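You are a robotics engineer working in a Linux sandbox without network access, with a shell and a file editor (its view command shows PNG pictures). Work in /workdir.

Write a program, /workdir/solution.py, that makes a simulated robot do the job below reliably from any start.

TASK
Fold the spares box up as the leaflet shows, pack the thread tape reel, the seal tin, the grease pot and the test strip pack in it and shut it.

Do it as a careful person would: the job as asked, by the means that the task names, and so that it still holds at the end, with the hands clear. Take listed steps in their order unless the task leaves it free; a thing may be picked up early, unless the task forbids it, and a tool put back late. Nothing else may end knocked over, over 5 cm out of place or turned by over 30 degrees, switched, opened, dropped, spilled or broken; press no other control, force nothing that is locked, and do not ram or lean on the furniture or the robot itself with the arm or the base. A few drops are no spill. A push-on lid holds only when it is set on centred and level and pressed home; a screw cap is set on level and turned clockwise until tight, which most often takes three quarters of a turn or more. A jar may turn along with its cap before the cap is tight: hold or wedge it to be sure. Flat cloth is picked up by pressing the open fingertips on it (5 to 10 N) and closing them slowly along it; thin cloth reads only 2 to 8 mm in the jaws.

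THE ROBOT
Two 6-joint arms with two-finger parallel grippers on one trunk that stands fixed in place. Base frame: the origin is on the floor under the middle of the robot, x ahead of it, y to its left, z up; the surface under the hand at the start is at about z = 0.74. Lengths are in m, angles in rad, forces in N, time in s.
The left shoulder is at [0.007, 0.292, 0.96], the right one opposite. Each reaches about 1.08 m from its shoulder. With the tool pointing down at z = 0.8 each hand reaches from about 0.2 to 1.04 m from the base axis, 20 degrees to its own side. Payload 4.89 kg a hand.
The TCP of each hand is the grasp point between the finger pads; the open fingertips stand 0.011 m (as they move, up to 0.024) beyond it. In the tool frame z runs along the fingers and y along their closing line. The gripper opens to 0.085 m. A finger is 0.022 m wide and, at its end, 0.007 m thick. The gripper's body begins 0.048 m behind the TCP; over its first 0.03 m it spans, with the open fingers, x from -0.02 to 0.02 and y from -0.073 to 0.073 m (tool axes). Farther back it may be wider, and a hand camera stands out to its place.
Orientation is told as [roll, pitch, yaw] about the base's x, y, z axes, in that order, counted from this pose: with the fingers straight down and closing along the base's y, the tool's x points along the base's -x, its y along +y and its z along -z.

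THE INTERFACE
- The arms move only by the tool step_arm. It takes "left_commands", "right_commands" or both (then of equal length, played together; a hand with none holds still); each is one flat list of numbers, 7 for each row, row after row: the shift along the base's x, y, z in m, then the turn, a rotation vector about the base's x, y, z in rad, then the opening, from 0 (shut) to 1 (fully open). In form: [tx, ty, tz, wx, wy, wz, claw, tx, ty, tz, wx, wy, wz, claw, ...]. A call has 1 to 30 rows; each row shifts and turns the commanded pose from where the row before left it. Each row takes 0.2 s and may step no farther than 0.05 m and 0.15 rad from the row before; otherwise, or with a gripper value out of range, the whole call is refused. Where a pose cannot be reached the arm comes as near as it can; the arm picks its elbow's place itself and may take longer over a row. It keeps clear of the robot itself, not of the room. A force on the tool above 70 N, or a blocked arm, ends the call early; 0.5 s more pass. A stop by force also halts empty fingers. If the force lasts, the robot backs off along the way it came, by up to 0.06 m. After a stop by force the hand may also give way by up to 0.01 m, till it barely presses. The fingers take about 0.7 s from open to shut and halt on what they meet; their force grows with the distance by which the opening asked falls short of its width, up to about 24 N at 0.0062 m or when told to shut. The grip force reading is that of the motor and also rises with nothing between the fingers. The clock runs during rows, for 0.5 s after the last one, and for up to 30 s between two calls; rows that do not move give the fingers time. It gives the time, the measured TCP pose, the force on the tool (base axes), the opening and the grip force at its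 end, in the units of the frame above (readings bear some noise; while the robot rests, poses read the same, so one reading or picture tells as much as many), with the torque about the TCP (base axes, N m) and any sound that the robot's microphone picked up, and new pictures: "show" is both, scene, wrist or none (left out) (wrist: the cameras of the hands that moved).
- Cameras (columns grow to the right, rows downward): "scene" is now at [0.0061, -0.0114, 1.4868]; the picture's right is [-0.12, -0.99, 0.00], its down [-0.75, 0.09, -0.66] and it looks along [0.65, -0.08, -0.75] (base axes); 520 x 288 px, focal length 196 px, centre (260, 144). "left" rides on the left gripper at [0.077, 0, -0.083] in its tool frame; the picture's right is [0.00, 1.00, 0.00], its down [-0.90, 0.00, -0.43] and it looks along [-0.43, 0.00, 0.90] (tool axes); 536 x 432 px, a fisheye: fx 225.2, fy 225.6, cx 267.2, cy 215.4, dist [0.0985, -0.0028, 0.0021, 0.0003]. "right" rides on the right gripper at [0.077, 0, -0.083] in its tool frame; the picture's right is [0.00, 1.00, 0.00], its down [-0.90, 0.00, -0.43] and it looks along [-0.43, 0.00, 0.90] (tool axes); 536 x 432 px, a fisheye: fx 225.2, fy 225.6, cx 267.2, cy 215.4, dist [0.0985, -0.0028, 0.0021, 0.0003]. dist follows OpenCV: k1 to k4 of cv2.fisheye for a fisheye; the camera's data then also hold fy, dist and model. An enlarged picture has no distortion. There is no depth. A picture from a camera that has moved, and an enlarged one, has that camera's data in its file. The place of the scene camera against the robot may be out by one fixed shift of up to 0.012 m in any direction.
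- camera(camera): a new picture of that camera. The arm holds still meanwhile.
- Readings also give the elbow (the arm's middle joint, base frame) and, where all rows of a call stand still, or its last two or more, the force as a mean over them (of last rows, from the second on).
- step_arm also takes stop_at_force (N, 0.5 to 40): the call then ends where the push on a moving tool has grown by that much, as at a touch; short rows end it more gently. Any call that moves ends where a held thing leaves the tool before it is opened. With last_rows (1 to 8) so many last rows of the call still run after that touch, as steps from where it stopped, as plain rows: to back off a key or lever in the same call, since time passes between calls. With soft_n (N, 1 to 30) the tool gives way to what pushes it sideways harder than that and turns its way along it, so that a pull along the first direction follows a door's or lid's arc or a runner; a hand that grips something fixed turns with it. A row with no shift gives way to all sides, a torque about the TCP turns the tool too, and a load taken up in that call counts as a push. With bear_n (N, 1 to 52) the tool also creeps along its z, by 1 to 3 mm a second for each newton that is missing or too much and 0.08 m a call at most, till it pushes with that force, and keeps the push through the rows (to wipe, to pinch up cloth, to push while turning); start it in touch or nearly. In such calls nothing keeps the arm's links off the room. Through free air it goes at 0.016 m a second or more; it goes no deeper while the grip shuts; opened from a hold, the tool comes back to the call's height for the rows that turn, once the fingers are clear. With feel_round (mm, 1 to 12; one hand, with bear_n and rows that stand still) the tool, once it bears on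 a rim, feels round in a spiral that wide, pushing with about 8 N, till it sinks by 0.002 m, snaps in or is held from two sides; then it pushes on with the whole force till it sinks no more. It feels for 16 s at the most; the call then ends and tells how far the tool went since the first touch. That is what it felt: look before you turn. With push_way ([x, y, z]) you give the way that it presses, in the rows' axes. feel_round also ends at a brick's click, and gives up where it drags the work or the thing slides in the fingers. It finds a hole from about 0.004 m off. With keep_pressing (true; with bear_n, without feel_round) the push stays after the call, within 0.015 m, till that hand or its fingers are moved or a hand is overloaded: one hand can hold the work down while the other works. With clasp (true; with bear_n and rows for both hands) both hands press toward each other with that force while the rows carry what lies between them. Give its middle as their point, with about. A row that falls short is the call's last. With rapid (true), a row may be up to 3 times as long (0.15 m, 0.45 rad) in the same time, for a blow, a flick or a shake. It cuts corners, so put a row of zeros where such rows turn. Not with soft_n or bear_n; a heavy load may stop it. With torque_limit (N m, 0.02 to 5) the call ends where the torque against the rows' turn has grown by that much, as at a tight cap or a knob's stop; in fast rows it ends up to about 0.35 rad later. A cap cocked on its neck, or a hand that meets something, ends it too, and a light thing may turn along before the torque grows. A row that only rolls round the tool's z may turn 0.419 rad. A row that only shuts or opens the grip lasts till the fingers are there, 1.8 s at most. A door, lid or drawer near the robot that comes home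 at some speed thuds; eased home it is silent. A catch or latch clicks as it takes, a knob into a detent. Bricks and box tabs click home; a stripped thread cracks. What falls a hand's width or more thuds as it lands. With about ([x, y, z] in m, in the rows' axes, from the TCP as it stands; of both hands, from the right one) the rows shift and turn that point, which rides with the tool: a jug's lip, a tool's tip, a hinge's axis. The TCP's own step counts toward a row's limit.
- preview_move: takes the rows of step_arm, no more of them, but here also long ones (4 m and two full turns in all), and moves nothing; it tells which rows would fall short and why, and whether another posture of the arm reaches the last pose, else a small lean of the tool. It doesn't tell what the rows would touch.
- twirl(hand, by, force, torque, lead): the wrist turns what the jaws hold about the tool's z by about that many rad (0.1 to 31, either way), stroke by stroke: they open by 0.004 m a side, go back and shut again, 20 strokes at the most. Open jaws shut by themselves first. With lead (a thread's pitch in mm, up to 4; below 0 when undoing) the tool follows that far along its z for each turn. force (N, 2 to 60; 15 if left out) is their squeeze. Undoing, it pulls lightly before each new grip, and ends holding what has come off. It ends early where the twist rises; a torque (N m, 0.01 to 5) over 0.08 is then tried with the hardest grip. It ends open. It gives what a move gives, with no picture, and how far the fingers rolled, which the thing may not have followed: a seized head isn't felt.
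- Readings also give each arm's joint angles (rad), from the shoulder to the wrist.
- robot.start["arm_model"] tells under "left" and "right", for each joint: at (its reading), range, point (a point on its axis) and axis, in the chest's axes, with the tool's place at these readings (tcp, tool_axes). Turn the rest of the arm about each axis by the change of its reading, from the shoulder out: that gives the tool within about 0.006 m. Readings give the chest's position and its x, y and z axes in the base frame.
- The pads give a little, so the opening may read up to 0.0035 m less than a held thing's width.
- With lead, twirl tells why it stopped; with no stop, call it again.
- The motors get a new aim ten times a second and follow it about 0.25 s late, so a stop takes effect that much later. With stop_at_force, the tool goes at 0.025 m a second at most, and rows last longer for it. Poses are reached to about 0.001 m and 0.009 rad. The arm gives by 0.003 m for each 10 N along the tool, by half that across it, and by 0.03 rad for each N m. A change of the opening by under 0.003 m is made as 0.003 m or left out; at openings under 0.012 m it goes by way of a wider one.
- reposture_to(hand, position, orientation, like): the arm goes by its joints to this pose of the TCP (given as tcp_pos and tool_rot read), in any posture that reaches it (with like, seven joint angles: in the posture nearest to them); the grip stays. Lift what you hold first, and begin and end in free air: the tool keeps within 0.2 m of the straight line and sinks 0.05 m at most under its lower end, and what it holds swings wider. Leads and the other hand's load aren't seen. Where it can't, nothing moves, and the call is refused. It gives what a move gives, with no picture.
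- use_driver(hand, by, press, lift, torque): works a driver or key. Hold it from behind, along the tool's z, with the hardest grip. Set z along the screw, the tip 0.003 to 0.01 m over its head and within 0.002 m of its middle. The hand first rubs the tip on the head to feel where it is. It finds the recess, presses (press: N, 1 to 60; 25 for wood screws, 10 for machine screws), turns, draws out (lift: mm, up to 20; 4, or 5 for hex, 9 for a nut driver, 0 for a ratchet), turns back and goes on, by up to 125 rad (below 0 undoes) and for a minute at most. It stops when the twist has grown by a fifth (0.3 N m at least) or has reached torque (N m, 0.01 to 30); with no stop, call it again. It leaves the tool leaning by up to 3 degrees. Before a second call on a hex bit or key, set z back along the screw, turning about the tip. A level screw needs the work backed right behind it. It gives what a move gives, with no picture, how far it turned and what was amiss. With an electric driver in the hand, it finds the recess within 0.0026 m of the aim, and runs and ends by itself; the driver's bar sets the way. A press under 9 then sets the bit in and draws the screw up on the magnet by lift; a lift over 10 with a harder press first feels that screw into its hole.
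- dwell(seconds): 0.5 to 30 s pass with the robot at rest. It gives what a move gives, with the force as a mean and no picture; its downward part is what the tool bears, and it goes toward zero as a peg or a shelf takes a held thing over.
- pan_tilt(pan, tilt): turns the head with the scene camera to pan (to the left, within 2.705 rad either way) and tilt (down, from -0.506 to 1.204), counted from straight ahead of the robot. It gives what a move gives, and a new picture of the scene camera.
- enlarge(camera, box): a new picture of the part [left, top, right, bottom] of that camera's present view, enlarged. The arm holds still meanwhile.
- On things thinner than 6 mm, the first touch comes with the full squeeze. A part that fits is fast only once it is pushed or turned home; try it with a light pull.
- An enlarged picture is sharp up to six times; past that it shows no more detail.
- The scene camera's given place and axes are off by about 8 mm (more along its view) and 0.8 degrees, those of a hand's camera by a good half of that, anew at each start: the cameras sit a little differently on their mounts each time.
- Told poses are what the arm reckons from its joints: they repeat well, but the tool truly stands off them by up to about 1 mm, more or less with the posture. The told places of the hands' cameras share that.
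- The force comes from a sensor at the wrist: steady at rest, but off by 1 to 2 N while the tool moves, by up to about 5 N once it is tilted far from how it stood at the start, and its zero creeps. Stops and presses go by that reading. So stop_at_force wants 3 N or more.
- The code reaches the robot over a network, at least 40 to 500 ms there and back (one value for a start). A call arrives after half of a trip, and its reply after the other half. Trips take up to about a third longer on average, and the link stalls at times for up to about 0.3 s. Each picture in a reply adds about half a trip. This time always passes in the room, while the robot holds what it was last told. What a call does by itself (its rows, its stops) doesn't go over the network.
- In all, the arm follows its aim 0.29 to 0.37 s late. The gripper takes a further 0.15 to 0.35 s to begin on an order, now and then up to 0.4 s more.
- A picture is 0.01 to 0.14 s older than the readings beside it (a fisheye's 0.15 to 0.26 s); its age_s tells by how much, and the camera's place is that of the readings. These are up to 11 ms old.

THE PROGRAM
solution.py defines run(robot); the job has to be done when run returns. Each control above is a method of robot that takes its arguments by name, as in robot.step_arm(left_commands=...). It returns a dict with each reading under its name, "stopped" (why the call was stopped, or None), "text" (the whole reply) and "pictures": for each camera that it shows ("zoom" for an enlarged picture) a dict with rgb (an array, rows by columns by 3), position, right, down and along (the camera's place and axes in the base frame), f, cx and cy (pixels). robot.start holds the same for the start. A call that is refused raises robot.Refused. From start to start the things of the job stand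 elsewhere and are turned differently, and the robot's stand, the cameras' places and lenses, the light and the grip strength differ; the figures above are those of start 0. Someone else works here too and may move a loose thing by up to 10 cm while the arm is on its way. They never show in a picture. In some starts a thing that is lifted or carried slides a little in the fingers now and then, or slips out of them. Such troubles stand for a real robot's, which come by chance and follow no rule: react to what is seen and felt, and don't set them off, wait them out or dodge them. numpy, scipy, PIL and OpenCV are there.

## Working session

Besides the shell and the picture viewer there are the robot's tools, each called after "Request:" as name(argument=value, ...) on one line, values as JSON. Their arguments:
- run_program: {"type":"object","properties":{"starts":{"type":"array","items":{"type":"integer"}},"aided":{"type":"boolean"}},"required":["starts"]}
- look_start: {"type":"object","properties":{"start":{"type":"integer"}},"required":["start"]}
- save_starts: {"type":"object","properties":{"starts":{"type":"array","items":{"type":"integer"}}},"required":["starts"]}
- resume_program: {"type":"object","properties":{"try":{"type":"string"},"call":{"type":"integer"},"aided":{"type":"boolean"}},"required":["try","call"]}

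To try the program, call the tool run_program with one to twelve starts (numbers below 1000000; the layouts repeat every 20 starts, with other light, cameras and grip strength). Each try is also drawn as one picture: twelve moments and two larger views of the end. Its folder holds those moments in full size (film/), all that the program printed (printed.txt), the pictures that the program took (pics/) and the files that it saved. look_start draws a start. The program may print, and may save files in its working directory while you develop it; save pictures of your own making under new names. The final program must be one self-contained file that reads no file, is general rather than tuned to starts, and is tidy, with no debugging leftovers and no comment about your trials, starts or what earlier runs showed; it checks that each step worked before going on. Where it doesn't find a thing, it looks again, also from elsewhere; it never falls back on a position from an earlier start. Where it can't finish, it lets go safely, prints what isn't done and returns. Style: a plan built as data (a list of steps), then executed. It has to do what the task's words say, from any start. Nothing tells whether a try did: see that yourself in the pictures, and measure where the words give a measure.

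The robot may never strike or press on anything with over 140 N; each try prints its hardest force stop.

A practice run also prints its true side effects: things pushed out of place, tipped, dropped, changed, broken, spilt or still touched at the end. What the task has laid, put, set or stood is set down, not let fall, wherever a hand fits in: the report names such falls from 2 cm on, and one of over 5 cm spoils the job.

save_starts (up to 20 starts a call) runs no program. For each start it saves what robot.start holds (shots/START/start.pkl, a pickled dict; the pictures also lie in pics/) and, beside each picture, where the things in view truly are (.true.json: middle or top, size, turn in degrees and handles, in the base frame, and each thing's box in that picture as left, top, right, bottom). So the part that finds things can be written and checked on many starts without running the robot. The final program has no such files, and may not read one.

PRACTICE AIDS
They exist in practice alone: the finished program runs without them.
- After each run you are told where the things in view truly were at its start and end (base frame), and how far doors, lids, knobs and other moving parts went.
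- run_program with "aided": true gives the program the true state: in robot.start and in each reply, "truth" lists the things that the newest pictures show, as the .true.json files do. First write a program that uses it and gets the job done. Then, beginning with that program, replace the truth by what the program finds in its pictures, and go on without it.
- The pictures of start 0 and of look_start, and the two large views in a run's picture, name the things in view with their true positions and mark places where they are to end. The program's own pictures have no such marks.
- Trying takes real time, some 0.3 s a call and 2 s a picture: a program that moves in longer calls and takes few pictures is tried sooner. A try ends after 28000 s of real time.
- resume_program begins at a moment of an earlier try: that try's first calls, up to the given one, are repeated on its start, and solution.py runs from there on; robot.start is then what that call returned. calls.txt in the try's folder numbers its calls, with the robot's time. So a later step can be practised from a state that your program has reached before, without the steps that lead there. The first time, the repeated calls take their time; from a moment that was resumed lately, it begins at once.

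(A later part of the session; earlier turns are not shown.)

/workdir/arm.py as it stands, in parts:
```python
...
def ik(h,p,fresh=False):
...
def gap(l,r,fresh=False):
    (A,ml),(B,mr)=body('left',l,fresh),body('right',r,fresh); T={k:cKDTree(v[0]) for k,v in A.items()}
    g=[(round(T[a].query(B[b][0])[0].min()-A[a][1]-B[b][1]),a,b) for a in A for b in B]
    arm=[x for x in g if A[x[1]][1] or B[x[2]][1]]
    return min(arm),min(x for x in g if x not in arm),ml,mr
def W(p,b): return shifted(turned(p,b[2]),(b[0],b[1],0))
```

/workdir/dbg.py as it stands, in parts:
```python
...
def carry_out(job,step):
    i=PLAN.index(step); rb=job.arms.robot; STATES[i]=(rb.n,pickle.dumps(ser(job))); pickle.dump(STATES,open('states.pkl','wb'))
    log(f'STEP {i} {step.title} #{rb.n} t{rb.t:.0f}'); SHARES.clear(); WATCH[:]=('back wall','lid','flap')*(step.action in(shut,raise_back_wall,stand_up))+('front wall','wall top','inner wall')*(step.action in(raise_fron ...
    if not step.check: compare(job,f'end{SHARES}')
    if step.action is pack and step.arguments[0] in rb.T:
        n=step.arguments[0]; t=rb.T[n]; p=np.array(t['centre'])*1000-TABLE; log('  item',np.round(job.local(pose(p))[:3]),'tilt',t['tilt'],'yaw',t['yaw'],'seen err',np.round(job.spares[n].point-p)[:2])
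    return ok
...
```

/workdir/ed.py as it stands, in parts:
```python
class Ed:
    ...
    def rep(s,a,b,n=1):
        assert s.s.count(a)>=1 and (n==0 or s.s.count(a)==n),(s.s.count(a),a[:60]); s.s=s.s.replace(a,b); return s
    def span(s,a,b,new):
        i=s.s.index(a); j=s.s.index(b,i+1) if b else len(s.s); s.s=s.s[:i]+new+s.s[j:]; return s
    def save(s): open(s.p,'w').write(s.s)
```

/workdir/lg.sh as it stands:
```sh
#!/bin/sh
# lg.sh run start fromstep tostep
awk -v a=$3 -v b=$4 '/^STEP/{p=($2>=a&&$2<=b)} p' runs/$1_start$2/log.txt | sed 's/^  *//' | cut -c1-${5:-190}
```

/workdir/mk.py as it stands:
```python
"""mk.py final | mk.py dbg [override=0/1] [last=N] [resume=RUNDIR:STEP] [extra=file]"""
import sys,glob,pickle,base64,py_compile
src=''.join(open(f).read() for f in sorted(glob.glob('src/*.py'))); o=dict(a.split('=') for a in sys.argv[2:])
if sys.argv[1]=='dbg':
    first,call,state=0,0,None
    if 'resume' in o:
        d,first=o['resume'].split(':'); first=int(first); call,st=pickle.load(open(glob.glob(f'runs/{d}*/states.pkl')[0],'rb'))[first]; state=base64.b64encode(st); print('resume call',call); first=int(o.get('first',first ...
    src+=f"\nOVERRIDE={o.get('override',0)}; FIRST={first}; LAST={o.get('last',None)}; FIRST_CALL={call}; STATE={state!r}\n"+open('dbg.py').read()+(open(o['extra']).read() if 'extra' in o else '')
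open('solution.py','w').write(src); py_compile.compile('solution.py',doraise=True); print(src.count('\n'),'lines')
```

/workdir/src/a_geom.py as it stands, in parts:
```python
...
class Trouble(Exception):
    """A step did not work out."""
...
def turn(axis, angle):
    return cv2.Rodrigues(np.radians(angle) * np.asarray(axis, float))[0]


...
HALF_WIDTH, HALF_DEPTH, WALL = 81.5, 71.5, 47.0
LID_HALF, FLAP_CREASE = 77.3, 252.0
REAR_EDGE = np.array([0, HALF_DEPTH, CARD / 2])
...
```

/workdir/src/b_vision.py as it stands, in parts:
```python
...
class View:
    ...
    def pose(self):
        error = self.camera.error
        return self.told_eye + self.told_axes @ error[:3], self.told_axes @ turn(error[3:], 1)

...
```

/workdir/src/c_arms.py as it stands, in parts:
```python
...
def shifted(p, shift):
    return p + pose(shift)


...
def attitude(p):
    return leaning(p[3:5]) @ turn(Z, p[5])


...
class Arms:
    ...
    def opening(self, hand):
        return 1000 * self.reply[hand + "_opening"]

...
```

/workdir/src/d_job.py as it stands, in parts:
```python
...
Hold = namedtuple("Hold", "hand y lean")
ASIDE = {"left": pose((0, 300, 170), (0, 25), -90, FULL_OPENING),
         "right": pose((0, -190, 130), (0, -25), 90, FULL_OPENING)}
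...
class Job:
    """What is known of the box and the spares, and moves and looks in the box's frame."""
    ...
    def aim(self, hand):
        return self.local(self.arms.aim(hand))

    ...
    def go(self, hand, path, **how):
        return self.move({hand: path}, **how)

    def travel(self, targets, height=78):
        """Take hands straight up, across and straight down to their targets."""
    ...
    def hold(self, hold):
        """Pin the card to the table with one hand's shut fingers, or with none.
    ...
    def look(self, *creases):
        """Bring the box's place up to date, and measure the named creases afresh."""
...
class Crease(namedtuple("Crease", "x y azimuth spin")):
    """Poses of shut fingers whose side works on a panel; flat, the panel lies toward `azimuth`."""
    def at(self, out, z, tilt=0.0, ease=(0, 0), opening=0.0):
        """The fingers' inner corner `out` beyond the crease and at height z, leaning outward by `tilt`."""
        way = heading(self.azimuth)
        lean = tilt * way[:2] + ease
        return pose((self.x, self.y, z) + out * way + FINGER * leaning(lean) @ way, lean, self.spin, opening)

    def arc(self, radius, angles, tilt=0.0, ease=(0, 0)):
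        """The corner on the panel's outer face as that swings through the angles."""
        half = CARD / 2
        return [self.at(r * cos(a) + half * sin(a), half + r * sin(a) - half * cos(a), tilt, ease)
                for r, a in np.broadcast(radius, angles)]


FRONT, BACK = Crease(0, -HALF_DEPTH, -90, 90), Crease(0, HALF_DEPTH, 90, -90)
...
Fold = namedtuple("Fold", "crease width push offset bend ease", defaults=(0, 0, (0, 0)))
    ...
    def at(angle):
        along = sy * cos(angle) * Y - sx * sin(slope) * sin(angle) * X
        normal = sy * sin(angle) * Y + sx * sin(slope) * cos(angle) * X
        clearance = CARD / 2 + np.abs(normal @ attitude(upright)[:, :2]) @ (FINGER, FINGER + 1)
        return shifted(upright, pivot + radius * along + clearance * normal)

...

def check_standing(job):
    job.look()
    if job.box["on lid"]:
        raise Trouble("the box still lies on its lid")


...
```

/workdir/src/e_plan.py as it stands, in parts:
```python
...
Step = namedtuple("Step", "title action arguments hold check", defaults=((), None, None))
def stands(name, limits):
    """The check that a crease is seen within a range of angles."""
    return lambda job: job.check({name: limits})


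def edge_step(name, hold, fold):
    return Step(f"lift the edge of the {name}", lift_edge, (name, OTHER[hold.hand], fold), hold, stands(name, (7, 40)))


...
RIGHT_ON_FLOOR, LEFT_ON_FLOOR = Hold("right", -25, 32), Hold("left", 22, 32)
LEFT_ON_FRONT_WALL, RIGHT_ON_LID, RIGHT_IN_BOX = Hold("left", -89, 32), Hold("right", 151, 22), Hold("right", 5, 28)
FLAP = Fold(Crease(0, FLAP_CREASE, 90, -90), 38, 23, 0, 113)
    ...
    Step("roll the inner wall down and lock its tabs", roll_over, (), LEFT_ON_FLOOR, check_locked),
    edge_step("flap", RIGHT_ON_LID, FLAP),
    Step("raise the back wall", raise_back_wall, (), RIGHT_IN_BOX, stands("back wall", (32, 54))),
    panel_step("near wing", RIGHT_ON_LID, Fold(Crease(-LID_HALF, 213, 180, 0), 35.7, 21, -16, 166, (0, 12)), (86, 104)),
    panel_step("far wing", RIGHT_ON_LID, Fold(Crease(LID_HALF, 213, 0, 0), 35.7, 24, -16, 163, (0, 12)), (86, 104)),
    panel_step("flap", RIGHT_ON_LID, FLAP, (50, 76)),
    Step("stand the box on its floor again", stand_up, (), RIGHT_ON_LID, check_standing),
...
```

Request:
resume_program(try="060_start405", call=207, aided=true)

```text
start 405: the program ran to its end; ended at 507 s after 145 calls; force stops 0; side effects: none; picture: runs/061_start405/film.png
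truly, at the start (base frame, m): spares box middle [0.708, -0.026, 0.741], turned -81.0 degrees; thread tape reel middle [0.746, -0.47, 0.752], turned 5.0 degrees; spares box inside top [0.709, -0.026, 0.743], turned -81.0 degrees; seal tin middle [0.841, -0.462, 0.753], turned 5.0 degrees; grease pot middle [0.737, -0.371, 0.753], turned 5.0 degrees; test strip pack middle [0.831, -0.357, 0.752], turned 5.0 degrees; spares box left front ear middle [0.595, 0.062, 0.741], turned to -0.0 degrees (shut 90.0, open 0.0); spares box left side middle [0.691, 0.077, 0.741], turned to -0.0 degrees (shut 90.0, open 0.0); spares box front wall middle [0.614, -0.042, 0.741], turned to -0.0 degrees (shut 90.0, open 0.0); spares box wall top middle [0.587, -0.046, 0.741], turned to -0.0 degrees (shut 90.0, open 0.0); spares box inner wall middle [0.561, -0.05, 0.741], turned to 0.0 degrees (shut 90.0, open 0.0); spares box left back ear middle [0.784, 0.092, 0.741], turned to 0.0 degrees (shut 90.0, open 0.0); spares box back wall middle [0.802, -0.011, 0.741], turned to -0.0 degrees (shut 90.0, open 0.0); spares box right front ear middle [0.628, -0.146, 0.741], turned to -0.0 degrees (shut 90.0, open 0.0); spares box right side middle [0.724, -0.13, 0.741], turned to -0.0 degrees (shut 90.0, open 0.0); spares box right back ear middle [0.818, -0.115, 0.741], turned to 0.0 degrees (shut 90.0, open 0.0)
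truly, at the end (base frame, m): spares box middle [0.682, -0.007, 0.741], turned 1.0 degrees; thread tape reel middle [0.746, -0.47, 0.752], turned 5.0 degrees; spares box inside top [0.682, -0.006, 0.743], turned 1.0 degrees; seal tin middle [0.841, -0.462, 0.753], turned 5.0 degrees; grease pot middle [0.737, -0.371, 0.753], turned 5.0 degrees; test strip pack middle [0.831, -0.357, 0.752], turned 5.0 degrees; spares box wall top middle [0.684, -0.076, 0.788], turned to 93.2 degrees (shut 90.0, open 0.0); spares box front wall middle [0.684, -0.079, 0.765], turned to 89.4 degrees (shut 90.0, open 0.0); spares box lid flap middle [0.678, 0.125, 0.902], turned to -10.1 degrees (shut 90.0, open 0.0); spares box inner wall middle [0.683, -0.072, 0.765], turned to 85.9 degrees (shut 90.0, open 0.0); spares box lid middle [0.679, 0.115, 0.817], turned to 74.9 degrees (shut 90.0, open 0.0); spares box left lid wing middle [0.584, 0.113, 0.82], turned to 0.2 degrees (shut 90.0, open 0.0); spares box right lid wing middle [0.773, 0.118, 0.82], turned to 0.2 degrees (shut 90.0, open 0.0); spares box right side middle [0.763, -0.005, 0.765], turned to 89.7 degrees (shut 90.0, open 0.0); spares box left side middle [0.6, -0.009, 0.765], turned to 89.7 degrees (shut 90.0, open 0.0); goods tray middle [0.79, -0.396, 0.745], turned 5.0 degrees
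truly, parts that move: spares box left front ear turns from 90 (shut) to 0 (open) degrees: -0 at the start, -24.8 to 143.5 on the way, 89.6 at the end; spares box left side turns from 90 (shut) to 0 (open) degrees: -0 at the start, -0 to 145 on the way, 89.7 at the end; spares box front wall turns from 90 (shut) to 0 (open) degrees: -0 at the start, -0.1 to 90.6 on the way, 89.4 at the end; spares box wall top turns from 90 (shut) to 0 (open) degrees: -0 at the start, -0.3 to 95 on the way, 93.2 at the end; spares box inner wall turns from 90 (shut) to 0 (open) degrees: 0 at the start, 0 to 125.2 on the way, 85.9 at the end; spares box left back ear turns from 90 (shut) to 0 (open) degrees: 0 at the start, -24.7 to 164.1 on the way, 94 at the end; spares box back wall turns from 90 (shut) to 0 (open) degrees: -0 at the start, -0.3 to 27 on the way, 11.1 at the end; spares box right front ear turns from 90 (shut) to 0 (open) degrees: -0 at the start, -23 to 137.6 on the way, 89.6 at the end
raise the back wall: the back wall stands at 15 degrees
raise the back wall: the back wall stands at 15 degrees
raise the back wall: the back wall stands at 15 degrees
raise the back wall: the back wall stands at 15 degrees
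FAILED raise the back wall
```

```bash
cd /workdir && ./lg.sh 061 405 14 14 | head -30; echo; ./lg.sh 060 413 13 15 | head -40
```

```text
STEP 14 raise the back wall #208 t0
#209 box-2,0 FL=25
look[0.55, 0.6] #212 at 681 -10 2 tilt 0/False err 0.2 -0.4 0.3 LS=90 RS=90 LFE=90 RFE=90(83) LBE=94 RBE=91 FW=89 WT=93 IW=86 FL=25
#213 box-0,0 BW=-0 LID=0 FL=25
#214 R[-3.4,5.5,8.2] F[1,-1,31] o0.0 box-0,0 BW=0 LID=0 FL=25
#215 R[-3.4,5.5,8.2] F[0,-2,47] o0.0 box-0,0 BW=0 LID=0 FL=25
look[0.55, 0.56] #218 at 681 -10 2 tilt 0/False err 0.4 -0.3 0.4 LFE~86 RFE~84
#219 box-0,0 BW=0 LID=-0 FL=25
#220 L[-0.3,307.4,0.3] F[-1,0,4] o0.0 box-0,0 BW=0 LID=-0 FL=25
#221 L[-0.3,298.3,0.7] F[-1,15,5] o0.0 box-0,0 BW=0 LID=-0 FL=25
#222 box-0,0 BW=0 LID=2 FL=37
#223 box-0,0 BW=4 LID=4 FL=29
#224 box-0,0 BW=9 LID=8 FL=28
#225 box-0,0 BW=15 LID=13 FL=30
#226 box-0,0 BW=27 LID=15 FL=30
#227 box-0,0 BW=23 LID=75 FL=25
#229 L[0.3,84.2,39.5] F[-3,11,6] o0.0 box-0,0 BW=6 LID=133 FL=-23
#230 box-0,0 BW=11 LID=75 FL=-3
look[0.31, 0.28, 0.04, 0.26, 0.11, 0.08, 0.06] #234 at 681 -10 2 tilt 0/False err 0.5 1.3 0.9 BW=11(15) LID=75(0) FL=-3(24)
#235 box-1,-1 BW=11 LID=75 FL=-3
#236 box-1,-1 BW=11 LID=75 FL=-3
#237 box-1,-1 BW=11 LID=75 FL=-3
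#238 R[-4.2,4.6,9.0] F[2,-2,2] o0.0 box-1,-0 BW=11 LID=75 FL=-3
#239 box-1,-0 BW=11 LID=75 FL=-3
#240 box-1,-0 BW=11 LID=75 FL=-3
look[0.3, 0.28, 0.02, 0.03, 0.35, 0.3, 0.28] #244 at 681 -9 2 tilt 0/False err -1.6 -1.2 -0.0 LID=75(0) FL=-3(24)
#245 box2,1 BW=11 LID=75 FL=-3
look[0.31, 0.31, 0.09, 0.05, 0.07] #249 at 681 -9 2 tilt 0/False err -1.1 0.4 0.4 LID=75(0) FL=-3(24)
#250 box1,-0 BW=11 LID=75 FL=-3
#251 R[-2.2,6.0,8.3] F[0,-1,34] o0.0 box1,-0 BW=11 LID=75 FL=-3

STEP 13 lift the edge of the flap #220 t390
#221 R[-2.1,153.4,79.2] F[0,-1,0] o0.0
look[0.61, 0.65] #224 at 671 25 -1 tilt 0/False err 0.8 -0.3 -0.1 LFE~87 RFE~86 IW~89
#226 R[-3.8,153.2,6.7] F[0,-2,24] o0.0
#227 R[-3.9,153.2,6.7] F[0,-4,39] o0.0
look[0.6, 0.64] #230 at 671 25 -1 tilt 0/False err 0.6 -0.6 -0.2 WT~89 IW=86
#233 L[0.9,309.1,-0.1] F[-3,1,6] o0.0
#234 L[1.7,301.6,0.1] F[-2,18,4] o0.0
#235 L[2.2,300.8,0.1] F[-1,23,2] o0.0
#236 L[2.4,300.5,1.6] F[0,23,0] o0.0
#237 L[2.6,287.2,26.1] F[0,8,4] o0.0
look[0.66, 0.67] #242 at 671 24 -1 tilt 0/False err 0.1 -0.2 -0.4 FL=24
STEP 14 raise the back wall #242 t423
#243 box-2,0 FL=24
look[0.6, 0.65] #246 at 669 24 -1 tilt 0/False err 0.1 0.1 -0.2 RFE=90(85) WT=93
#247 box-0,-0 FL=24
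#248 R[-3.5,7.1,7.8] F[1,-1,30] o0.0 box-0,-0 FL=24
#249 R[-3.5,7.1,7.7] F[3,-2,42] o0.0 box-0,-0 FL=24
look[0.6, 0.64] #252 at 669 24 -1 tilt 0/False err 0.5 0.2 -0.2
#253 box-0,-0 FL=24
#254 box-0,-0 BW=63 LID=21 FL=24
#256 L[2.9,80.7,42.3] F[-1,2,6] o0.0 box-0,-0 BW=90 LID=8
#257 L[3.1,299.7,170.3] F[0,0,-1] o85.1g0 box-1,-0 BW=43
look[0.34, 0.34, 0.05, 0.03, 0.44, 0.35, 0.34] #261 at 668 24 -1 tilt 0/False err 1.4 0.1 -0.2 BW=43
STEP 15 fold the near wing #261 t461
#262 R[-1.8,122.9,125.7] F[0,0,0] o0.0
look[0.33, 0.35] #265 at 666 24 -1 tilt 0/False err 1.1 -0.2 -0.3 LFE~85 RFE~86 IW~89 LID=8(0)
#266 R[-1.8,123.3,67.8] F[1,0,0] o0.0
#267 R[-4.4,152.5,6.6] F[-1,-4,26] o0.0
#268 R[-4.4,152.4,6.6] F[0,-4,40] o0.0
```

```bash
cd /workdir && grep -n "def raise_back_wall" -A32 keep/src_v1/d_job.py; sed -n 20,55p keep/src_v1/e_plan.py; ./lg.sh 060 402 14 14 | head -16;  ./lg.sh 060 405 14 14 | head -16
```

```text
333:def raise_back_wall(job):
334-    """Lift the lid by a wing, then push from behind till the back wall stands against the ears."""
335-    def wing(angle, opening=0.0, back=0.0):
336-        p = pose((0, HALF_DEPTH, 1.5) + turn(X, angle) @ (-76, 115, 15), (3, 25 - angle), -90, opening)
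337-        return shifted(p, back * attitude(p)[:, 2])
338-
339-    if job.box["back wall"] < 14:
340-        job.travel({"left": wing(0, 30, 60)})
341-        job.go("left", [wing(0, 30)], speed=100)
342-        job.go("left", [wing(0)], wait=0.8)
343-        job.go("left", [wing(a) for a in range(5, 56, 5)], rate=30, wait=1.0)
344-        job.go("left", [wing(a) for a in range(50, 24, -5)], rate=30)
345-        job.go("left", [wing(25, 30)], wait=0.6)
346-        job.go("left", [wing(25, 30, 70), BACK.at(200, 150, 30)])
347-        job.check({"back wall": (14, 32)})
348-    job.go("left", [BACK.at(200, 150, 30), BACK.at(200, 35, 30), BACK.at(155, 38, 35)])
349-    job.go("left", BACK.arc((150, 148, 145, 130, 110, 90, 75), (25, 40, 55, 68, 80, 86, 91), 35), speed=120, wait=3)
350-    job.go("left", BACK.arc((110, 145, 160, 220), (75, 55, 33, 30), 35), speed=150)
351-
352-
353-BACK = Crease(0, HALF_DEPTH, 90, -90)
354-
355-
356-# ------------------------------------------------------------------------------ packing
357-
358-TRAY = 4.0
359-GRIP_HEIGHT = 8.0
360-
361-
362-def find_spare(job, name):
363-    """Look for a spare where it was last seen, then over the whole right half of the table."""
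364-    def views():
365-        if name in job.spares:


RIGHT_ON_FLOOR, LEFT_ON_FLOOR = Hold("right", -25, 32), Hold("left", 22, 32)
LEFT_ON_FRONT_WALL, RIGHT_ON_LID, RIGHT_IN_BOX = Hold("left", -89, 32), Hold("right", 151, 28), Hold("right", 5, 28)

PLAN = [
    Step("find the blank and the spares", survey),
    Step("turn the blank square", square_up),
    Step("measure the blank", calibrate),
    panel_step("near side", RIGHT_ON_FLOOR, Fold(Crease(-HALF_WIDTH, 23, 180, 0), WALL, 20, -45, 152, (0, 6)), (74, 92)),
    panel_step("far side", RIGHT_ON_FLOOR, Fold(Crease(HALF_WIDTH, 23, 0, 0), WALL, 24, -15, 152, (0, 6)), (74, 92)),
    ear_step("far back ear", RIGHT_ON_FLOOR, (1, 1), 165, (85, 106)),
    ear_step("near back ear", RIGHT_ON_FLOOR, (-1, 1), 165, (85, 106)),
    ear_step("far front ear", LEFT_ON_FLOOR, (1, -1), 148, (68, 94)),
    ear_step("near front ear", LEFT_ON_FLOOR, (-1, -1), 148, (68, 94)),
    panel_step("inner wall", LEFT_ON_FRONT_WALL, Fold(Crease(0, -124, -90, 90), 45.5, 24, 0, 137, (0, -15)), (58, 90)),
    Step("raise the front wall", raise_front_wall, (), LEFT_ON_FLOOR, stands("front wall", (25, 62))),
    Step("roll the inner wall over and lock its tabs", roll_over, (), LEFT_ON_FLOOR, check_locked),
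    panel_step("near wing", RIGHT_ON_LID, Fold(Crease(-LID_HALF, 202, 180, 0), 35.7, 21, -16, 167, (0, 6)), (86, 104)),
    panel_step("far wing", RIGHT_ON_LID, Fold(Crease(LID_HALF, 202, 0, 0), 35.7, 24, -16, 164, (0, 6)), (86, 104)),
    panel_step("flap", RIGHT_ON_LID, Fold(Crease(0, FLAP_CREASE, 90, -90), 38, 23, 0, 113, (0, 0)), (50, 76)),
    Step("raise the back wall", raise_back_wall, (), RIGHT_IN_BOX, stands("back wall", (25, 60))),
    *(Step(f"pack the {name}", pack, (name,)) for name in ITEMS),
    Step("count the spares", count_spares),
    Step("shut the lid", shut, check=check_shut),
]
TRIES = 4


def let_go(job):
    """Set down whatever is carried and take both hands off the work, the holding hand last."""
    if job.carried:
        set_down(job)
    last, job.held = job.held.hand if job.held else "left", None
    for hand in (OTHER[last], last):
        opening = job.arms.opening(hand)
STEP 14 raise the back wall #206 t322
#207 box-1,-0 FL=20
look[0.59, 0.64] #210 at 617 87 -3 tilt 0/False err -0.7 -0.9 -0.3 LFE=90(86) RFE=90(83) WT=94(89) IW=86
#211 box1,1 FL=20
#212 R[-2.4,5.6,7.6] F[1,-2,28] o0.0 box1,-0 FL=20
#213 R[-2.5,5.5,7.5] F[2,-5,44] o0.0 box1,1 FL=20
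look[0.57, 0.54] #216 at 617 87 -3 tilt 0/False err 0.3 -1.1 -0.2
#217 box-0,1 FL=20
#218 box-0,1 LID=76 FL=22
#220 L[1.5,83.1,40.7] F[-2,9,6] o0.0 box-0,1 BW=12 LID=130 FL=16
#221 box-0,1 LID=125 FL=20
look[0.26, 0.22, 0.06, 0.08, 0.08, 0.05, 0.07, 0.16, 0.03, 0.02] #226 at 617 87 -3 tilt 0/False err 0.3 -1.1 -0.2 BW~43 LID=125(0)
#227 box-0,1 LID=125 FL=20
#228 box-0,1 LID=125 FL=20
#229 box-0,1 LID=125 FL=20
#230 box-0,2 LID=124 FL=21
STEP 14 raise the back wall #207 t305
#208 box-2,0 FL=25
look[0.58, 0.61] #211 at 681 -10 2 tilt 0/False err 0.2 -0.3 0.3 RFE=90(83) WT=93
#212 box-0,0 FL=25
#213 R[-3.6,5.7,8.2] F[1,-1,32] o0.0 box-0,0 FL=25
#214 R[-3.6,5.7,8.2] F[1,-2,44] o0.0 box-0,0 FL=25
look[0.54, 0.57] #217 at 681 -10 2 tilt 0/False err 0.4 -0.2 0.4
#218 box-0,0 FL=25
#219 box-0,0 LID=78 FL=25
#221 L[-0.1,82.7,41.3] F[-4,9,7] o0.0 box-0,0 BW=12 LID=130 FL=17
#222 box-0,0 LID=125 FL=21
look[0.25, 0.19, 0.07, 0.06, 0.11, 0.04, 0.05, 0.21, 0.08, 0.11] #227 at 681 -10 2 tilt 0/False err 0.4 -0.2 0.4 BW~43 LID=125(0) FL=21
#228 box-0,0 LID=125 FL=21
#229 box-0,0 LID=125 FL=21
#230 box-0,0 LID=125 FL=22
#231 R[-5.1,6.2,8.8] F[1,-2,2] o0.0 box-1,1 LID=124 FL=23
```

```bash
cd /workdir; cat mock.py; cat arm.py; cat clr.py | head -40; cat ed.py
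```

```text
exec(open('arm.py').read())
from collections import defaultdict
class Mock:
    class Refused(Exception): pass
    start=ST
    def camera(s,camera): return ST
R=defaultdict(list); cur=[0]; T=[0]
def follow(s,paths,speed=200,rate=40,wait=0,**k):
    pairs=[s.aims]
    for i in range(max(map(len,paths.values()))): pairs+=between(pairs[-1],np.array([paths[h][:i+1][-1] if h in paths else s.aim(h) for h in HANDS]),speed,rate)
    last=None; T[0]+=len(pairs)*.2+wait+.6
    for p in pairs:
        if last is None or np.abs(p-last).max()>15 or p is pairs[-1]: R[cur[0]].append(gap(*p)); last=p
    s.aims=pairs[-1]; return False
Arms.follow=follow; Job.look=lambda s,*c,**k:None; Job.tip=lambda s,h:s.aim(h)[:3]+[0,0,2.]; Arms.opening=lambda s,h:s.aim(h)[6]+8
def force(s,h):
    force.k+=1; return np.array([0,0,45.])
force.k=0; Job.force=force
def pry(job,hand,crease,width,push): job.travel({hand:crease.at(width+8,20)}); job.go(hand,[crease.at(width-8,0)]+crease.arc(width-8,(25,50),2))
find_item=lambda v,it,m,h,f:Sighting(np.array([*m[:2],20]) if h!=70 else job.point(*it.place,20),30,0)
for b in [(510,125,5),(510,-30,-5),(700,125,5),(700,-30,-5),(700,125,-5)]:
    job=Job(Mock()); job.box.update(x=b[0],y=b[1],yaw=b[2]); job.goal=0; T[0]=0
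    job.arms.aims=np.array([job.world(pose((0,59+120*s,130),(0,15*s),-110*s)) for s in (1,-1)]); gap(*job.arms.aims,True)
    job.spares={n:Sighting(np.array([b[0]+dx,b[1]+dy,20]),0,0) for n,dx,dy in zip(ITEMS,(-70,170,-70,170),(-330,-330,-480,-480))}
    for i,step in enumerate(PLAN[3:],3):
        cur[0]=i; job.arms.clicks=2; job.hold(step.hold); step.action(job,*step.arguments); i<len(PLAN)-1 and step.check and step.check(job)
for i,G in R.items(): print(i,PLAN[i].title[:22],*[(round(float(m[0]),2),*m[1:]) for m in (min(g[k] for g in G) for k in range(4))])
print(T)
import glob,pickle,json,time,sys
exec(''.join(open(f).read() for f in sorted(glob.glob('src/*.py'))))
from scipy.spatial import cKDTree
ST=pickle.load(open('shots/9/start.pkl','rb')); AM=ST['arm_model']; IDX=[0,1,3,4,5,6]
def fk(h,q):
    m=AM[h]; R=np.eye(3); t=np.zeros(3); P=[];A=[]
    for k,i in enumerate(IDX):
        p=np.array(m['point'][i])*1000+[0,0,220]; a=np.array(m['axis'][i]); P.append(R@p+t); A.append(R@a)
        r=turn(a,np.degrees(q[k]-m['at'][i])); t=t+R@(p-r@p); R=R@r
    return R@(np.array(m['tcp'])*1000+[0,0,220])+t,R,np.array(P),np.array(A)
Q={h:np.array(AM[h]['at'])[IDX] for h in HANDS}
def ik(h,p,fresh=False):
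    q=Q[h].copy(); Rt=attitude(p); T=p[:3]+TIP*Rt[:,2]
    if fresh: q=np.array(AM[h]['at'])[IDX]; q[5]+=np.radians(p[5])*AM[h]['axis'][6][2]
    for _ in range(40):
        x,R,P,A=fk(h,q); e=np.r_[(T-x)/300,cv2.Rodrigues(Rt@R.T)[0][:,0]]
        if np.abs(e).max()<1e-3: break
        J=np.vstack([np.cross(A,x-P).T/300,A.T]); d=np.linalg.solve(J.T@J+1e-4*np.eye(6),J.T@e); q+=d*min(1,.3/np.abs(d).max())
    Q[h]=q; lim=np.array(AM[h]['range'])[IDX]; m=np.minimum(q-lim[:,0],lim[:,1]-q)
    return q,P,A,(-1 if np.abs(e).max()>2e-3 else m.min(),int(m.argmin()))
def body(h,p,fresh=False):
    q,P,A,m=ik(h,p,fresh); up=attitude(p)[:,2]; w3=P[5]+100*up; f=unit(w3-P[4]); n=unit(P[4]-P[3])
    C={'upper':(P[1],P[2]+131*n,56),'elbow':(P[2]-40*n,P[2]+140*n,58),'fore':(P[2],P[3],40),'w1':(P[3]-25*n,P[4],42),'w2':(P[4]-30*f,w3,44),'w3':(w3+30*up,w3-130*up,42)}
    S={k:(np.linspace(a,b,max(3,int(np.linalg.norm(b-a)/12))),r) for k,(a,b,r) in C.items()}; o=p[6]
    B={'finger':[(-11,11,13+o/2,0,38),(-14,14,28+o/2,38,50),(-17,17,44+o*.3,50,66),(-20,20,63+o*.12,66,100)],'palm':[(-37,37,38,90,160)],'block':[(-60,-35,20,110,150)],'cam':[(55,100,23,95,150)]}
    for k,bs in B.items(): S[k]=(p[:3]+np.concatenate([np.stack(np.meshgrid(-np.linspace(a,b,4),np.linspace(-y,y,7),np.linspace(z0,z1,4)),-1).reshape(-1,3) for a,b,y,z0,z1 in bs])@attitude(p).T,0)
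    return S,m
def gap(l,r,fresh=False):
    (A,ml),(B,mr)=body('left',l,fresh),body('right',r,fresh); T={k:cKDTree(v[0]) for k,v in A.items()}
    g=[(round(T[a].query(B[b][0])[0].min()-A[a][1]-B[b][1]),a,b) for a in A for b in B]
    arm=[x for x in g if A[x[1]][1] or B[x[2]][1]]
    return min(arm),min(x for x in g if x not in arm),ml,mr
def W(p,b): return shifted(turned(p,b[2]),(b[0],b[1],0))
# clearance between two grippers (tip mm, R in box axes, opening mm)
exec(open('/workdir/xlib.py').read()); exec(open('/workdir/p1.py').read())
from scipy.spatial import cKDTree
def cloud(p,R,o=0):
    B=[(-11,11,13+o/2,0,38),(-14,14,28+o/2,38,50),(-17,17,44+o*.3,50,66),(-20,20,63+o*.12,66,100),(-37,37,42,90,160),(-42,42,42,160,260),(55,100,23,95,150),(30,60,15,130,160)]
    P=np.concatenate([np.stack(np.meshgrid(np.linspace(a,b,9),np.linspace(-y,y,15),-np.linspace(z0,z1,9)),-1).reshape(-1,3) for a,b,y,z0,z1 in B])
    return np.array(p)+P@(R@R0).T
def gap(A,B): return round(float(cKDTree(cloud(*A)).query(cloud(*B))[0].min()))
class Ed:
    def __init__(s,p): s.p=p; s.s=open(p).read()
    def rep(s,a,b,n=1):
        assert s.s.count(a)>=1 and (n==0 or s.s.count(a)==n),(s.s.count(a),a[:60]); s.s=s.s.replace(a,b); return s
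    def span(s,a,b,new):
        i=s.s.index(a); j=s.s.index(b,i+1) if b else len(s.s); s.s=s.s[:i]+new+s.s[j:]; return s
    def save(s): open(s.p,'w').write(s.s)
```

```bash
cd /workdir && cp -r src keep/src_v2a && cat > /tmp/e.py <<'EOF'
from ed import Ed
e=Ed('src/d_job.py')
e.span('def raise_back_wall(job):','def check_standing(job):','''def on_side(angle, opening=0.0, back=0.0):
    """The right hand astride the near side of the box, which is rocked back by that angle."""
    p = pose(REAR_EDGE + turn(X, -angle) @ (-HALF_WIDTH, -75, 28), (0, angle - 40), 90, opening)
    return shifted(p, back * attitude(p)[:, 2])


def take_side(job, angle):
    job.go("right", [on_side(angle, 30, 50), on_side(angle, 30)], speed=60)
    job.go("right", [on_side(angle)], wait=1.0)
    if job.arms.opening("right") < 1.5:
        raise Trouble("the near side is not in the hand")


def rock_forward(job, angle):
    """Set the box on its floor and let go of its side."""
    job.go("right", [on_side(a) for a in np.linspace(angle, 0, 9)], rate=30)
    job.box["on lid"] = False
    job.go("right", [on_side(0, 30)], wait=1.0)
    job.go("right", [on_side(0, 30, 70)], speed=100)


def raise_back_wall(job, bend):
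    """Rock the box back against its pinned lid till the crease sets, then stand it on its floor.

    Lifting the lid instead would fold whichever of its two creases is the weaker.
    """
    job.travel({"right": on_side(0, 30, 70)})
    take_side(job, 0)
    job.go("right", [on_side(a) for a in np.linspace(5, bend, 16)], rate=30, wait=4.6)
    job.go("right", [on_side(a) for a in np.linspace(bend, bend / 2, 8)], rate=30)
    job.box.update({"back wall": bend / 2, "on lid": True})
    job.hold(None)
    rock_forward(job, bend / 2)


def stand_up(job):
    """Ease off the lid; where the box does not come down on its floor by that, rock it forward."""
    job.go("right", [shifted(job.aim("right"), shift) for shift in ((7, 0, 35), (7, 14, 40))], speed=12)
    job.held = None
    job.travel({"left": ASIDE["left"], "right": on_side(job.box["back wall"], 30, 70)})
    job.look()
    if job.box["on lid"]:
        take_side(job, job.box["back wall"])
        rock_forward(job, job.box["back wall"])


''').save()
e=Ed('src/e_plan.py')
e.rep('''    edge_step("flap", RIGHT_ON_LID, FLAP),
    Step("raise the back wall", raise_back_wall, (), RIGHT_IN_BOX, stands("back wall", (32, 54))),
''','''    Step("raise the back wall", raise_back_wall, (84,), LEFT_ON_LID, stands("back wall", (28, 54))),
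''').rep('''LEFT_ON_FRONT_WALL, RIGHT_ON_LID, RIGHT_IN_BOX = Hold("left", -89, 32), Hold("right", 151, 22), Hold("right", 5, 28)''','''LEFT_ON_FRONT_WALL, LEFT_ON_LID, RIGHT_ON_LID = Hold("left", -89, 32), Hold("left", 160, 36), Hold("right", 151, 22)''').save()
EOF
PYTHONPATH=. python3 /tmp/e.py && time python3 mock.py | sed -n '10,22p'
```

```text
12 roll the inner wall do (23.0, 'w2', 'w2') (6.0, 'finger', 'finger') (0.51, 2) (0.3, 2)
13 raise the back wall (-43.0, 'w2', 'w3') (13.0, 'block', 'finger') (0.46, 2) (-1.7, 2)
14 fold the near wing (38.0, 'finger', 'w3') (14.0, 'finger', 'palm') (0.19, 2) (-1.7, 2)
15 fold the far wing (14.0, 'finger', 'w3') (3.0, 'finger', 'block') (0.25, 2) (-0.79, 2)
16 fold the flap (54.0, 'block', 'w3') (34.0, 'block', 'block') (0.48, 2) (-0.79, 2)
17 stand the box on its f (80.0, 'w3', 'block') (62.0, 'block', 'block') (0.54, 2) (-1.7, 2)
18 pack the seal tin (275.0, 'finger', 'w3') (257.0, 'finger', 'block') (0.68, 2) (-1.87, 2)
19 pack the test strip pa (269.0, 'block', 'w2') (238.0, 'finger', 'finger') (0.68, 2) (-1.16, 2)
20 pack the thread tape r (220.0, 'block', 'w2') (202.0, 'finger', 'block') (0.68, 2) (-1.98, 2)
21 pack the grease pot (220.0, 'finger', 'w3') (202.0, 'finger', 'block') (0.68, 2) (-1.23, 2)
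22 count the spares (223.0, 'block', 'w3') (202.0, 'finger', 'block') (0.68, 2) (-0.97, 2)
23 shut the lid (42.0, 'block', 'w3') (23.0, 'block', 'block') (0.53, 2) (-1.5, 2)
[480.79999999999995]
real	0m32.298s
user	0m31.820s
sys	0m0.136s
```

```bash
cd /workdir && cat > t15.py <<'EOF'
exec(open('arm.py').read())
Bs=[(510,125,5),(510,-30,-5),(700,125,5),(700,-30,-5),(700,125,-5),(510,125,-5),(510,-30,5),(620,30,0)]
def side(angle,off,gy=-75):
    return pose(REAR_EDGE + turn(X, -angle) @ (-HALF_WIDTH, gy, 28), (0, angle - off), 90, 0)
for hx,hy,lx,ly,sp,off,mx in [(0,160,0,36,-90,40,84),(0,160,0,36,-90,40,76),(0,160,0,42,-90,45,84),(0,160,0,45,-90,45,80),(0,190,0,42,-90,45,84),(30,160,12,36,-90,42,84),(0,190,0,36,-90,42,80)]:
    out=[];ml=[];mr=[];gg=[]
    for b in Bs:
        l=W(pose((hx,hy,6),(lx,ly),sp),b); gap(W(pose((0,200,100),(0,0),-90),b),W(pose((0,-100,100),(0,0),90),b),True); G=[gap(l,W(side(a,off),b)) for a in (20,0,20,40,60,mx)]
        out.append(min(g[0] for g in G)); gg.append(min(g[1] for g in G)); ml.append(min(g[2] for g in G)); mr.append(min(g[3] for g in G))
    print((hx,hy,lx,ly,sp,off,mx),[int(o[0]) for o in out],min(out)[1:],min(gg),np.round(min(ml),2),np.round(min(mr),2))
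EOF
python3 t15.py
```

```text
(0, 160, 0, 36, -90, 40, 84) [-54, -33, -16, -33, -8, -65, -16, -35] ('w2', 'w2') (7, 'block', 'finger') [0.48 2.  ] [-1  2]
(0, 160, 0, 36, -90, 40, 76) [-12, 13, 16, 13, 13, -29, 30, 10] ('w2', 'w2') (26, 'block', 'palm') [0.48 2.  ] [-1  2]
(0, 160, 0, 42, -90, 45, 84) [-19, 10, 17, 12, 26, -37, 30, 8] ('w2', 'w2') (25, 'block', 'finger') [0.48 2.  ] [-1  2]
(0, 160, 0, 45, -90, 45, 80) [8, 43, 42, 46, 47, -10, 49, 40] ('w2', 'w2') (37, 'block', 'palm') [0.49 2.  ] [-1  2]
(0, 190, 0, 42, -90, 45, 84) [-9, 24, 33, 28, 47, -25, 45, 22] ('w2', 'w2') (39, 'block', 'palm') [0.48 2.  ] [-1  2]
(30, 160, 12, 36, -90, 42, 84) [-37, -29, 25, -30, 50, -23, -12, -31] ('w2', 'w2') (42, 'finger', 'palm') [0.73 2.  ] [-1  2]
(0, 190, 0, 36, -90, 42, 80) [-14, 14, 22, 16, 27, -31, 32, 12] ('w2', 'w2') (35, 'block', 'palm') [0.48 2.  ] [-1  2]
```

```bash
cd /workdir && cat > t15.py <<'EOF'
exec(open('arm.py').read())
print(np.array(AM['right']['range'])[IDX].T)
Bs=[(510,125,5),(510,-30,-5),(700,125,5),(700,-30,-5),(700,125,-5),(510,125,-5),(510,-30,5),(620,30,0)]
def side(angle,off,gy=-75):
    return pose(REAR_EDGE + turn(X, -angle) @ (-HALF_WIDTH, gy, 28), (0, angle - off), 90, 0)
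for b in Bs:
    ik('right',W(pose((0,-100,100),(0,0),90),b),True); o=[]
    for a in (45,30,20,10,5,0,20,45,65,85):
        q,P,A,m=ik('right',W(side(a,45),b)); o.append((a-45,round(float(m[0]),2),m[1]))
        if a in(0,85): o.append(np.round(q,1).tolist())
    print(b,*o)
EOF
python3 t15.py; grep -h "^STEP 13" -A3 runs/05[1-4]*/log.txt runs/060*/log.txt | grep -o "at [0-9]* -\?[0-9]* -\?[0-9]*" | sort | uniq | tr '\n' ';'
```

```text
[[-2.96706 -1.65806  0.03491 -1.15192 -2.96706 -3.05433]
 [ 2.96706  1.95477  2.86234  4.76475  2.96706  3.05433]]
(510, 125, 5) (0, 1.3, 2) (-15, 1.06, 2) (-25, 0.93, 2) (-35, 0.83, 2) (-40, 0.8, 2) (-45, 0.77, 2) [0.5, 0.7, 2.1, 3.1, 0.9, -1.1] (-25, 0.93, 2) (0, 1.3, 2) (20, 1.12, 2) (40, 0.51, 2) [1.0, 1.2, 0.5, 1.1, 2.0, -0.5]
(510, -30, -5) (0, 0.95, 2) (-15, 0.73, 2) (-25, 0.61, 2) (-35, 0.51, 2) (-40, 0.47, 2) (-45, 0.44, 2) [0.2, 0.6, 2.4, 3.3, 0.8, -1.2] (-25, 0.61, 2) (0, 0.95, 2) (20, 1.17, 4) (40, 1.01, 4) [0.9, 0.8, 1.2, 1.4, 2.0, -0.5]
(700, 125, 5) (0, 1.05, 2) (-15, 1.16, 1) (-25, 1.18, 1) (-35, 1.16, 1) (-40, 1.14, 1) (-45, 1.11, 1) [0.3, 0.8, 1.6, 2.7, 0.8, -1.2] (-25, 1.18, 1) (0, 1.05, 2) (20, 0.52, 2) (40, -1.0, 2) [0.8, 1.5, -0.0, 0.9, 2.1, -0.7]
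(700, -30, -5) (0, 1.27, 1) (-15, 1.19, 2) (-25, 1.08, 2) (-35, 0.99, 2) (-40, 0.96, 2) (-45, 0.94, 2) [0.1, 0.7, 1.9, 2.9, 0.8, -1.3] (-25, 1.08, 2) (0, 1.27, 1) (20, 1.05, 2) (40, 0.47, 2) [0.7, 1.2, 0.5, 1.2, 2.0, -0.7]
(700, 125, -5) (0, 0.98, 2) (-15, 1.15, 1) (-25, 1.17, 1) (-35, 1.15, 1) (-40, 1.13, 1) (-45, 1.1, 1) [0.4, 0.9, 1.7, 3.0, 0.9, -1.0] (-25, 1.17, 1) (0, 0.98, 2) (20, 0.1, 2) (40, -1.0, 2) [0.8, 1.4, 0.1, 0.9, 2.0, -0.5]
(510, 125, -5) (0, 1.3, 1) (-15, 1.08, 2) (-25, 0.94, 2) (-35, 0.82, 2) (-40, 0.78, 2) (-45, 0.75, 2) [0.5, 0.7, 2.1, 3.4, 1.0, -0.8] (-25, 0.94, 2) (0, 1.3, 1) (20, 0.99, 2) (40, -1.0, 2) [1.0, 1.4, 0.0, 0.8, 1.9, -0.4]
(510, -30, 5) (0, 0.91, 2) (-15, 0.72, 2) (-25, 0.62, 2) (-35, 0.55, 2) (-40, 0.52, 2) (-45, 0.49, 2) [0.1, 0.5, 2.4, 2.9, 0.8, -1.5] (-25, 0.62, 2) (0, 0.91, 2) (20, 1.13, 4) (40, 0.94, 4) [0.9, 0.8, 1.3, 1.5, 2.0, -0.6]
(620, 30, 0) (0, 1.31, 2) (-15, 1.09, 2) (-25, 0.98, 2) (-35, 0.89, 2) (-40, 0.85, 2) (-45, 0.83, 2) [0.2, 0.7, 2.0, 3.0, 0.8, -1.2] (-25, 0.98, 2) (0, 1.31, 2) (20, 1.14, 4) (40, 0.63, 2) [0.8, 1.1, 0.7, 1.2, 2.0, -0.6]
at 619 87 -3;at 671 25 -1;at 683 -9 2;at 692 29 5;
```

```bash
cd /workdir && for f in runs/05[0-4]*/log.txt runs/046*/log.txt; do echo -n "$(basename $(dirname $f)) "; awk '/^STEP/{p=($0~/raise the back wall/)} p' $f | grep look | tail -2 | sed 's/.*#[0-9]* //; s/err [^ ]* [^ ]* [^ ]*//' | grep -o "at [0-9]* -\?[0-9]* -\?[0-9]*\|BW[=~][-0-9]*\|LID[=~][-0-9]*" | uniq | tr '\n' ' '; echo; done | cut -c1-100
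```

```text
050_start14 at 540 87 0 BW~19 at 540 87 0 BW~40 
050_start4 at 621 72 3 BW~18 at 621 72 3 BW~41 
050_start5 at 669 -4 1 BW~20 at 670 -4 1 BW~40 
050_start6 at 545 66 0 BW~21 at 545 66 0 BW~42 
051_start107 at 620 65 -2 BW~20 at 620 65 -2 BW~42 
051_start108 at 599 56 2 BW~21 at 599 56 2 BW~42 
051_start110 at 579 126 -1 BW~21 at 579 126 -1 BW~42 
051_start111 at 630 72 0 BW~19 at 629 72 0 BW~41 
051_start112 at 625 46 -4 BW~19 at 625 46 -4 BW~40 
051_start113 at 682 12 1 BW~21 at 682 12 1 BW~42 
052_start113 
053_start200 at 616 90 -1 BW~19 at 616 90 -1 BW~41 
053_start201 at 602 28 1 BW~21 at 602 28 1 BW~41 
053_start202 
053_start203 at 626 11 1 BW~21 at 626 12 1 BW~42 
053_start209 at 620 4 1 BW~20 at 620 4 1 BW~41 
053_start215 at 605 46 2 BW~21 at 605 46 2 BW~41 
053_start216 at 632 126 2 BW~19 at 632 126 2 BW~40 
053_start217 at 665 64 1 BW~20 at 665 64 1 BW~41 
053_start218 at 623 49 1 BW~21 at 623 49 1 BW~43 
053_start219 at 606 53 0 BW~21 at 606 53 0 BW~41 
054_start202 at 595 75 -3 BW~19 at 595 75 -3 BW~40 
054_start209 at 621 1 0 BW~20 at 621 1 0 BW~41 
054_start218 at 623 50 0 BW~20 at 623 50 0 BW~42 
054_start304 at 620 68 5 BW~19 at 620 68 5 BW~41 
054_start305 at 676 -7 1 BW~20 at 676 -7 1 BW~41 
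054_start306 at 551 47 1 BW~20 at 552 48 1 BW~41 
054_start313 at 678 5 1 BW~20 at 678 5 1 BW~43 
054_start314 at 551 95 -4 BW~19 at 550 95 -4 BW~40 
046_start1 at 605 36 2 BW~21 at 605 36 2 BW~42 
046_start14 at 547 91 0 BW=18 at 547 92 0 BW~39 
046_start17 at 688 29 4 BW~21 at 688 29 4 BW~41 
046_start2 at 607 86 -3 BW~21 at 607 86 -3 BW~41 
046_start3 at 627 21 0 BW~21 at 627 21 0 BW~42 
046_start5 at 672 -4 1 BW~20 at 672 -4 1 BW~41 
```

```bash
cd /workdir && cat > /tmp/e.py <<'EOF'
from ed import Ed
e=Ed('src/d_job.py')
e.span('def raise_back_wall(job, bend):','def stand_up(job):','''def crease_back_wall(job):
    """Rock the box back against its pinned lid till the crease sets, then stand it on its floor.

    Lifting the flat lid instead would fold whichever of its two creases is the weaker.
    """
    bend, rest = 58, 26
    job.travel({"right": on_side(0, 30, 70)})
    take_side(job, 0)
    job.go("right", [on_side(a) for a in np.linspace(0, bend, 12)], rate=30, wait=4.6)
    job.go("right", [on_side(a) for a in np.linspace(bend, rest, 7)], rate=30)
    job.box.update({"back wall": rest, "on lid": True})
    job.hold(None)
    rock_forward(job, rest)


def raise_back_wall(job):
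    """Lift the lid from below, work down along it and push the back wall upright against the ears."""
    tilt = 45
    job.travel({"left": BACK.at(215, 40, tilt)})
    job.go("left", BACK.arc((202, 202, 202, 160, 135, 120), (14, 28, 42, 46, 55, 68), tilt), speed=60)
    if job.go("left", BACK.arc((90, 44, 44), (71, 74, 92), tilt), speed=25, wait=3, stop_at_force=22):
        raise Trouble("the lid caught on something")
    job.go("left", BACK.arc((50, 110, 145, 160, 235), (76, 68, 50, 33, 30), tilt) + [ASIDE["left"]], speed=120)


''').save()
e=Ed('src/e_plan.py')
e.rep('''    Step("raise the back wall", raise_back_wall, (84,), LEFT_ON_LID, stands("back wall", (28, 54))),
''','''    Step("fold the back wall at its crease", crease_back_wall, (), LEFT_ON_LID, stands("back wall", (15, 35))),
    Step("raise the back wall", raise_back_wall, (), RIGHT_IN_BOX, stands("back wall", (32, 54))),
''').rep('''LEFT_ON_FRONT_WALL, LEFT_ON_LID, RIGHT_ON_LID = Hold("left", -89, 32), Hold("left", 160, 36), Hold("right", 151, 22)
FLAP = Fold(Crease(0, FLAP_CREASE, 90, -90), 38, 23, 0, 113)''','''LEFT_ON_FRONT_WALL, RIGHT_IN_BOX = Hold("left", -89, 32), Hold("right", 5, 28)
LEFT_ON_LID, RIGHT_ON_LID = Hold("left", 140, 32), Hold("right", 151, 22)''').rep('RIGHT_ON_LID, FLAP, (50','RIGHT_ON_LID, Fold(Crease(0, FLAP_CREASE, 90, -90), 38, 23, 0, 113), (50').save()
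e=Ed('dbg.py'); e.rep('in(shut,raise_back_wall,stand_up)','in(shut,raise_back_wall,stand_up,crease_back_wall)').save()
e=Ed('mock.py'); e.rep('[(510,125,5),(510,-30,-5),(700,125,5),(700,-30,-5),(700,125,-5)]','[(530,125,5),(530,40,-5),(640,130,-5),(700,-15,-5),(700,65,-5)]').save()
EOF
PYTHONPATH=. python3 /tmp/e.py && python3 mock.py | sed -n '10,22p'; cat > x4.py <<'EOF'
_go=Job.go
def go(job,hand,path,**k):
    if k.get('speed')==60 and hand=='left' and len(path)==6:
        for p in path[:-1]: _go(job,hand,[p],speed=60)
        path=path[-1:]
    return _go(job,hand,path,**k)
Job.go=go
EOF
python3 mk.py dbg resume=060_start405:13 last=20 extra=x4.py
```

```text
12 roll the inner wall do (24.0, 'w2', 'w2') (6.0, 'finger', 'finger') (0.57, 2) (0.41, 2)
13 fold the back wall at  (51.0, 'w2', 'w3') (45.0, 'block', 'block') (0.52, 2) (0.55, 2)
14 raise the back wall (104.0, 'finger', 'w3') (73.0, 'finger', 'finger') (0.54, 2) (0.55, 2)
15 fold the near wing (38.0, 'finger', 'w3') (14.0, 'finger', 'palm') (0.24, 2) (0.83, 1)
16 fold the far wing (14.0, 'finger', 'w3') (3.0, 'finger', 'block') (0.29, 2) (0.83, 1)
17 fold the flap (54.0, 'block', 'w3') (34.0, 'block', 'block') (0.54, 2) (0.83, 1)
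18 stand the box on its f (80.0, 'w3', 'block') (62.0, 'block', 'block') (0.59, 2) (0.55, 2)
19 pack the seal tin (275.0, 'finger', 'w3') (257.0, 'finger', 'block') (0.72, 2) (0.48, 2)
20 pack the test strip pa (269.0, 'block', 'w2') (238.0, 'finger', 'finger') (0.72, 2) (0.93, 2)
21 pack the thread tape r (220.0, 'finger', 'w3') (202.0, 'finger', 'block') (0.72, 2) (0.42, 2)
22 pack the grease pot (220.0, 'finger', 'w3') (202.0, 'finger', 'block') (0.72, 2) (0.8, 2)
23 count the spares (223.0, 'block', 'w3') (202.0, 'finger', 'block') (0.72, 2) (0.8, 2)
24 shut the lid (42.0, 'block', 'w3') (23.0, 'block', 'block') (0.58, 2) (0.66, 2)
resume call 185
1340 lines
```

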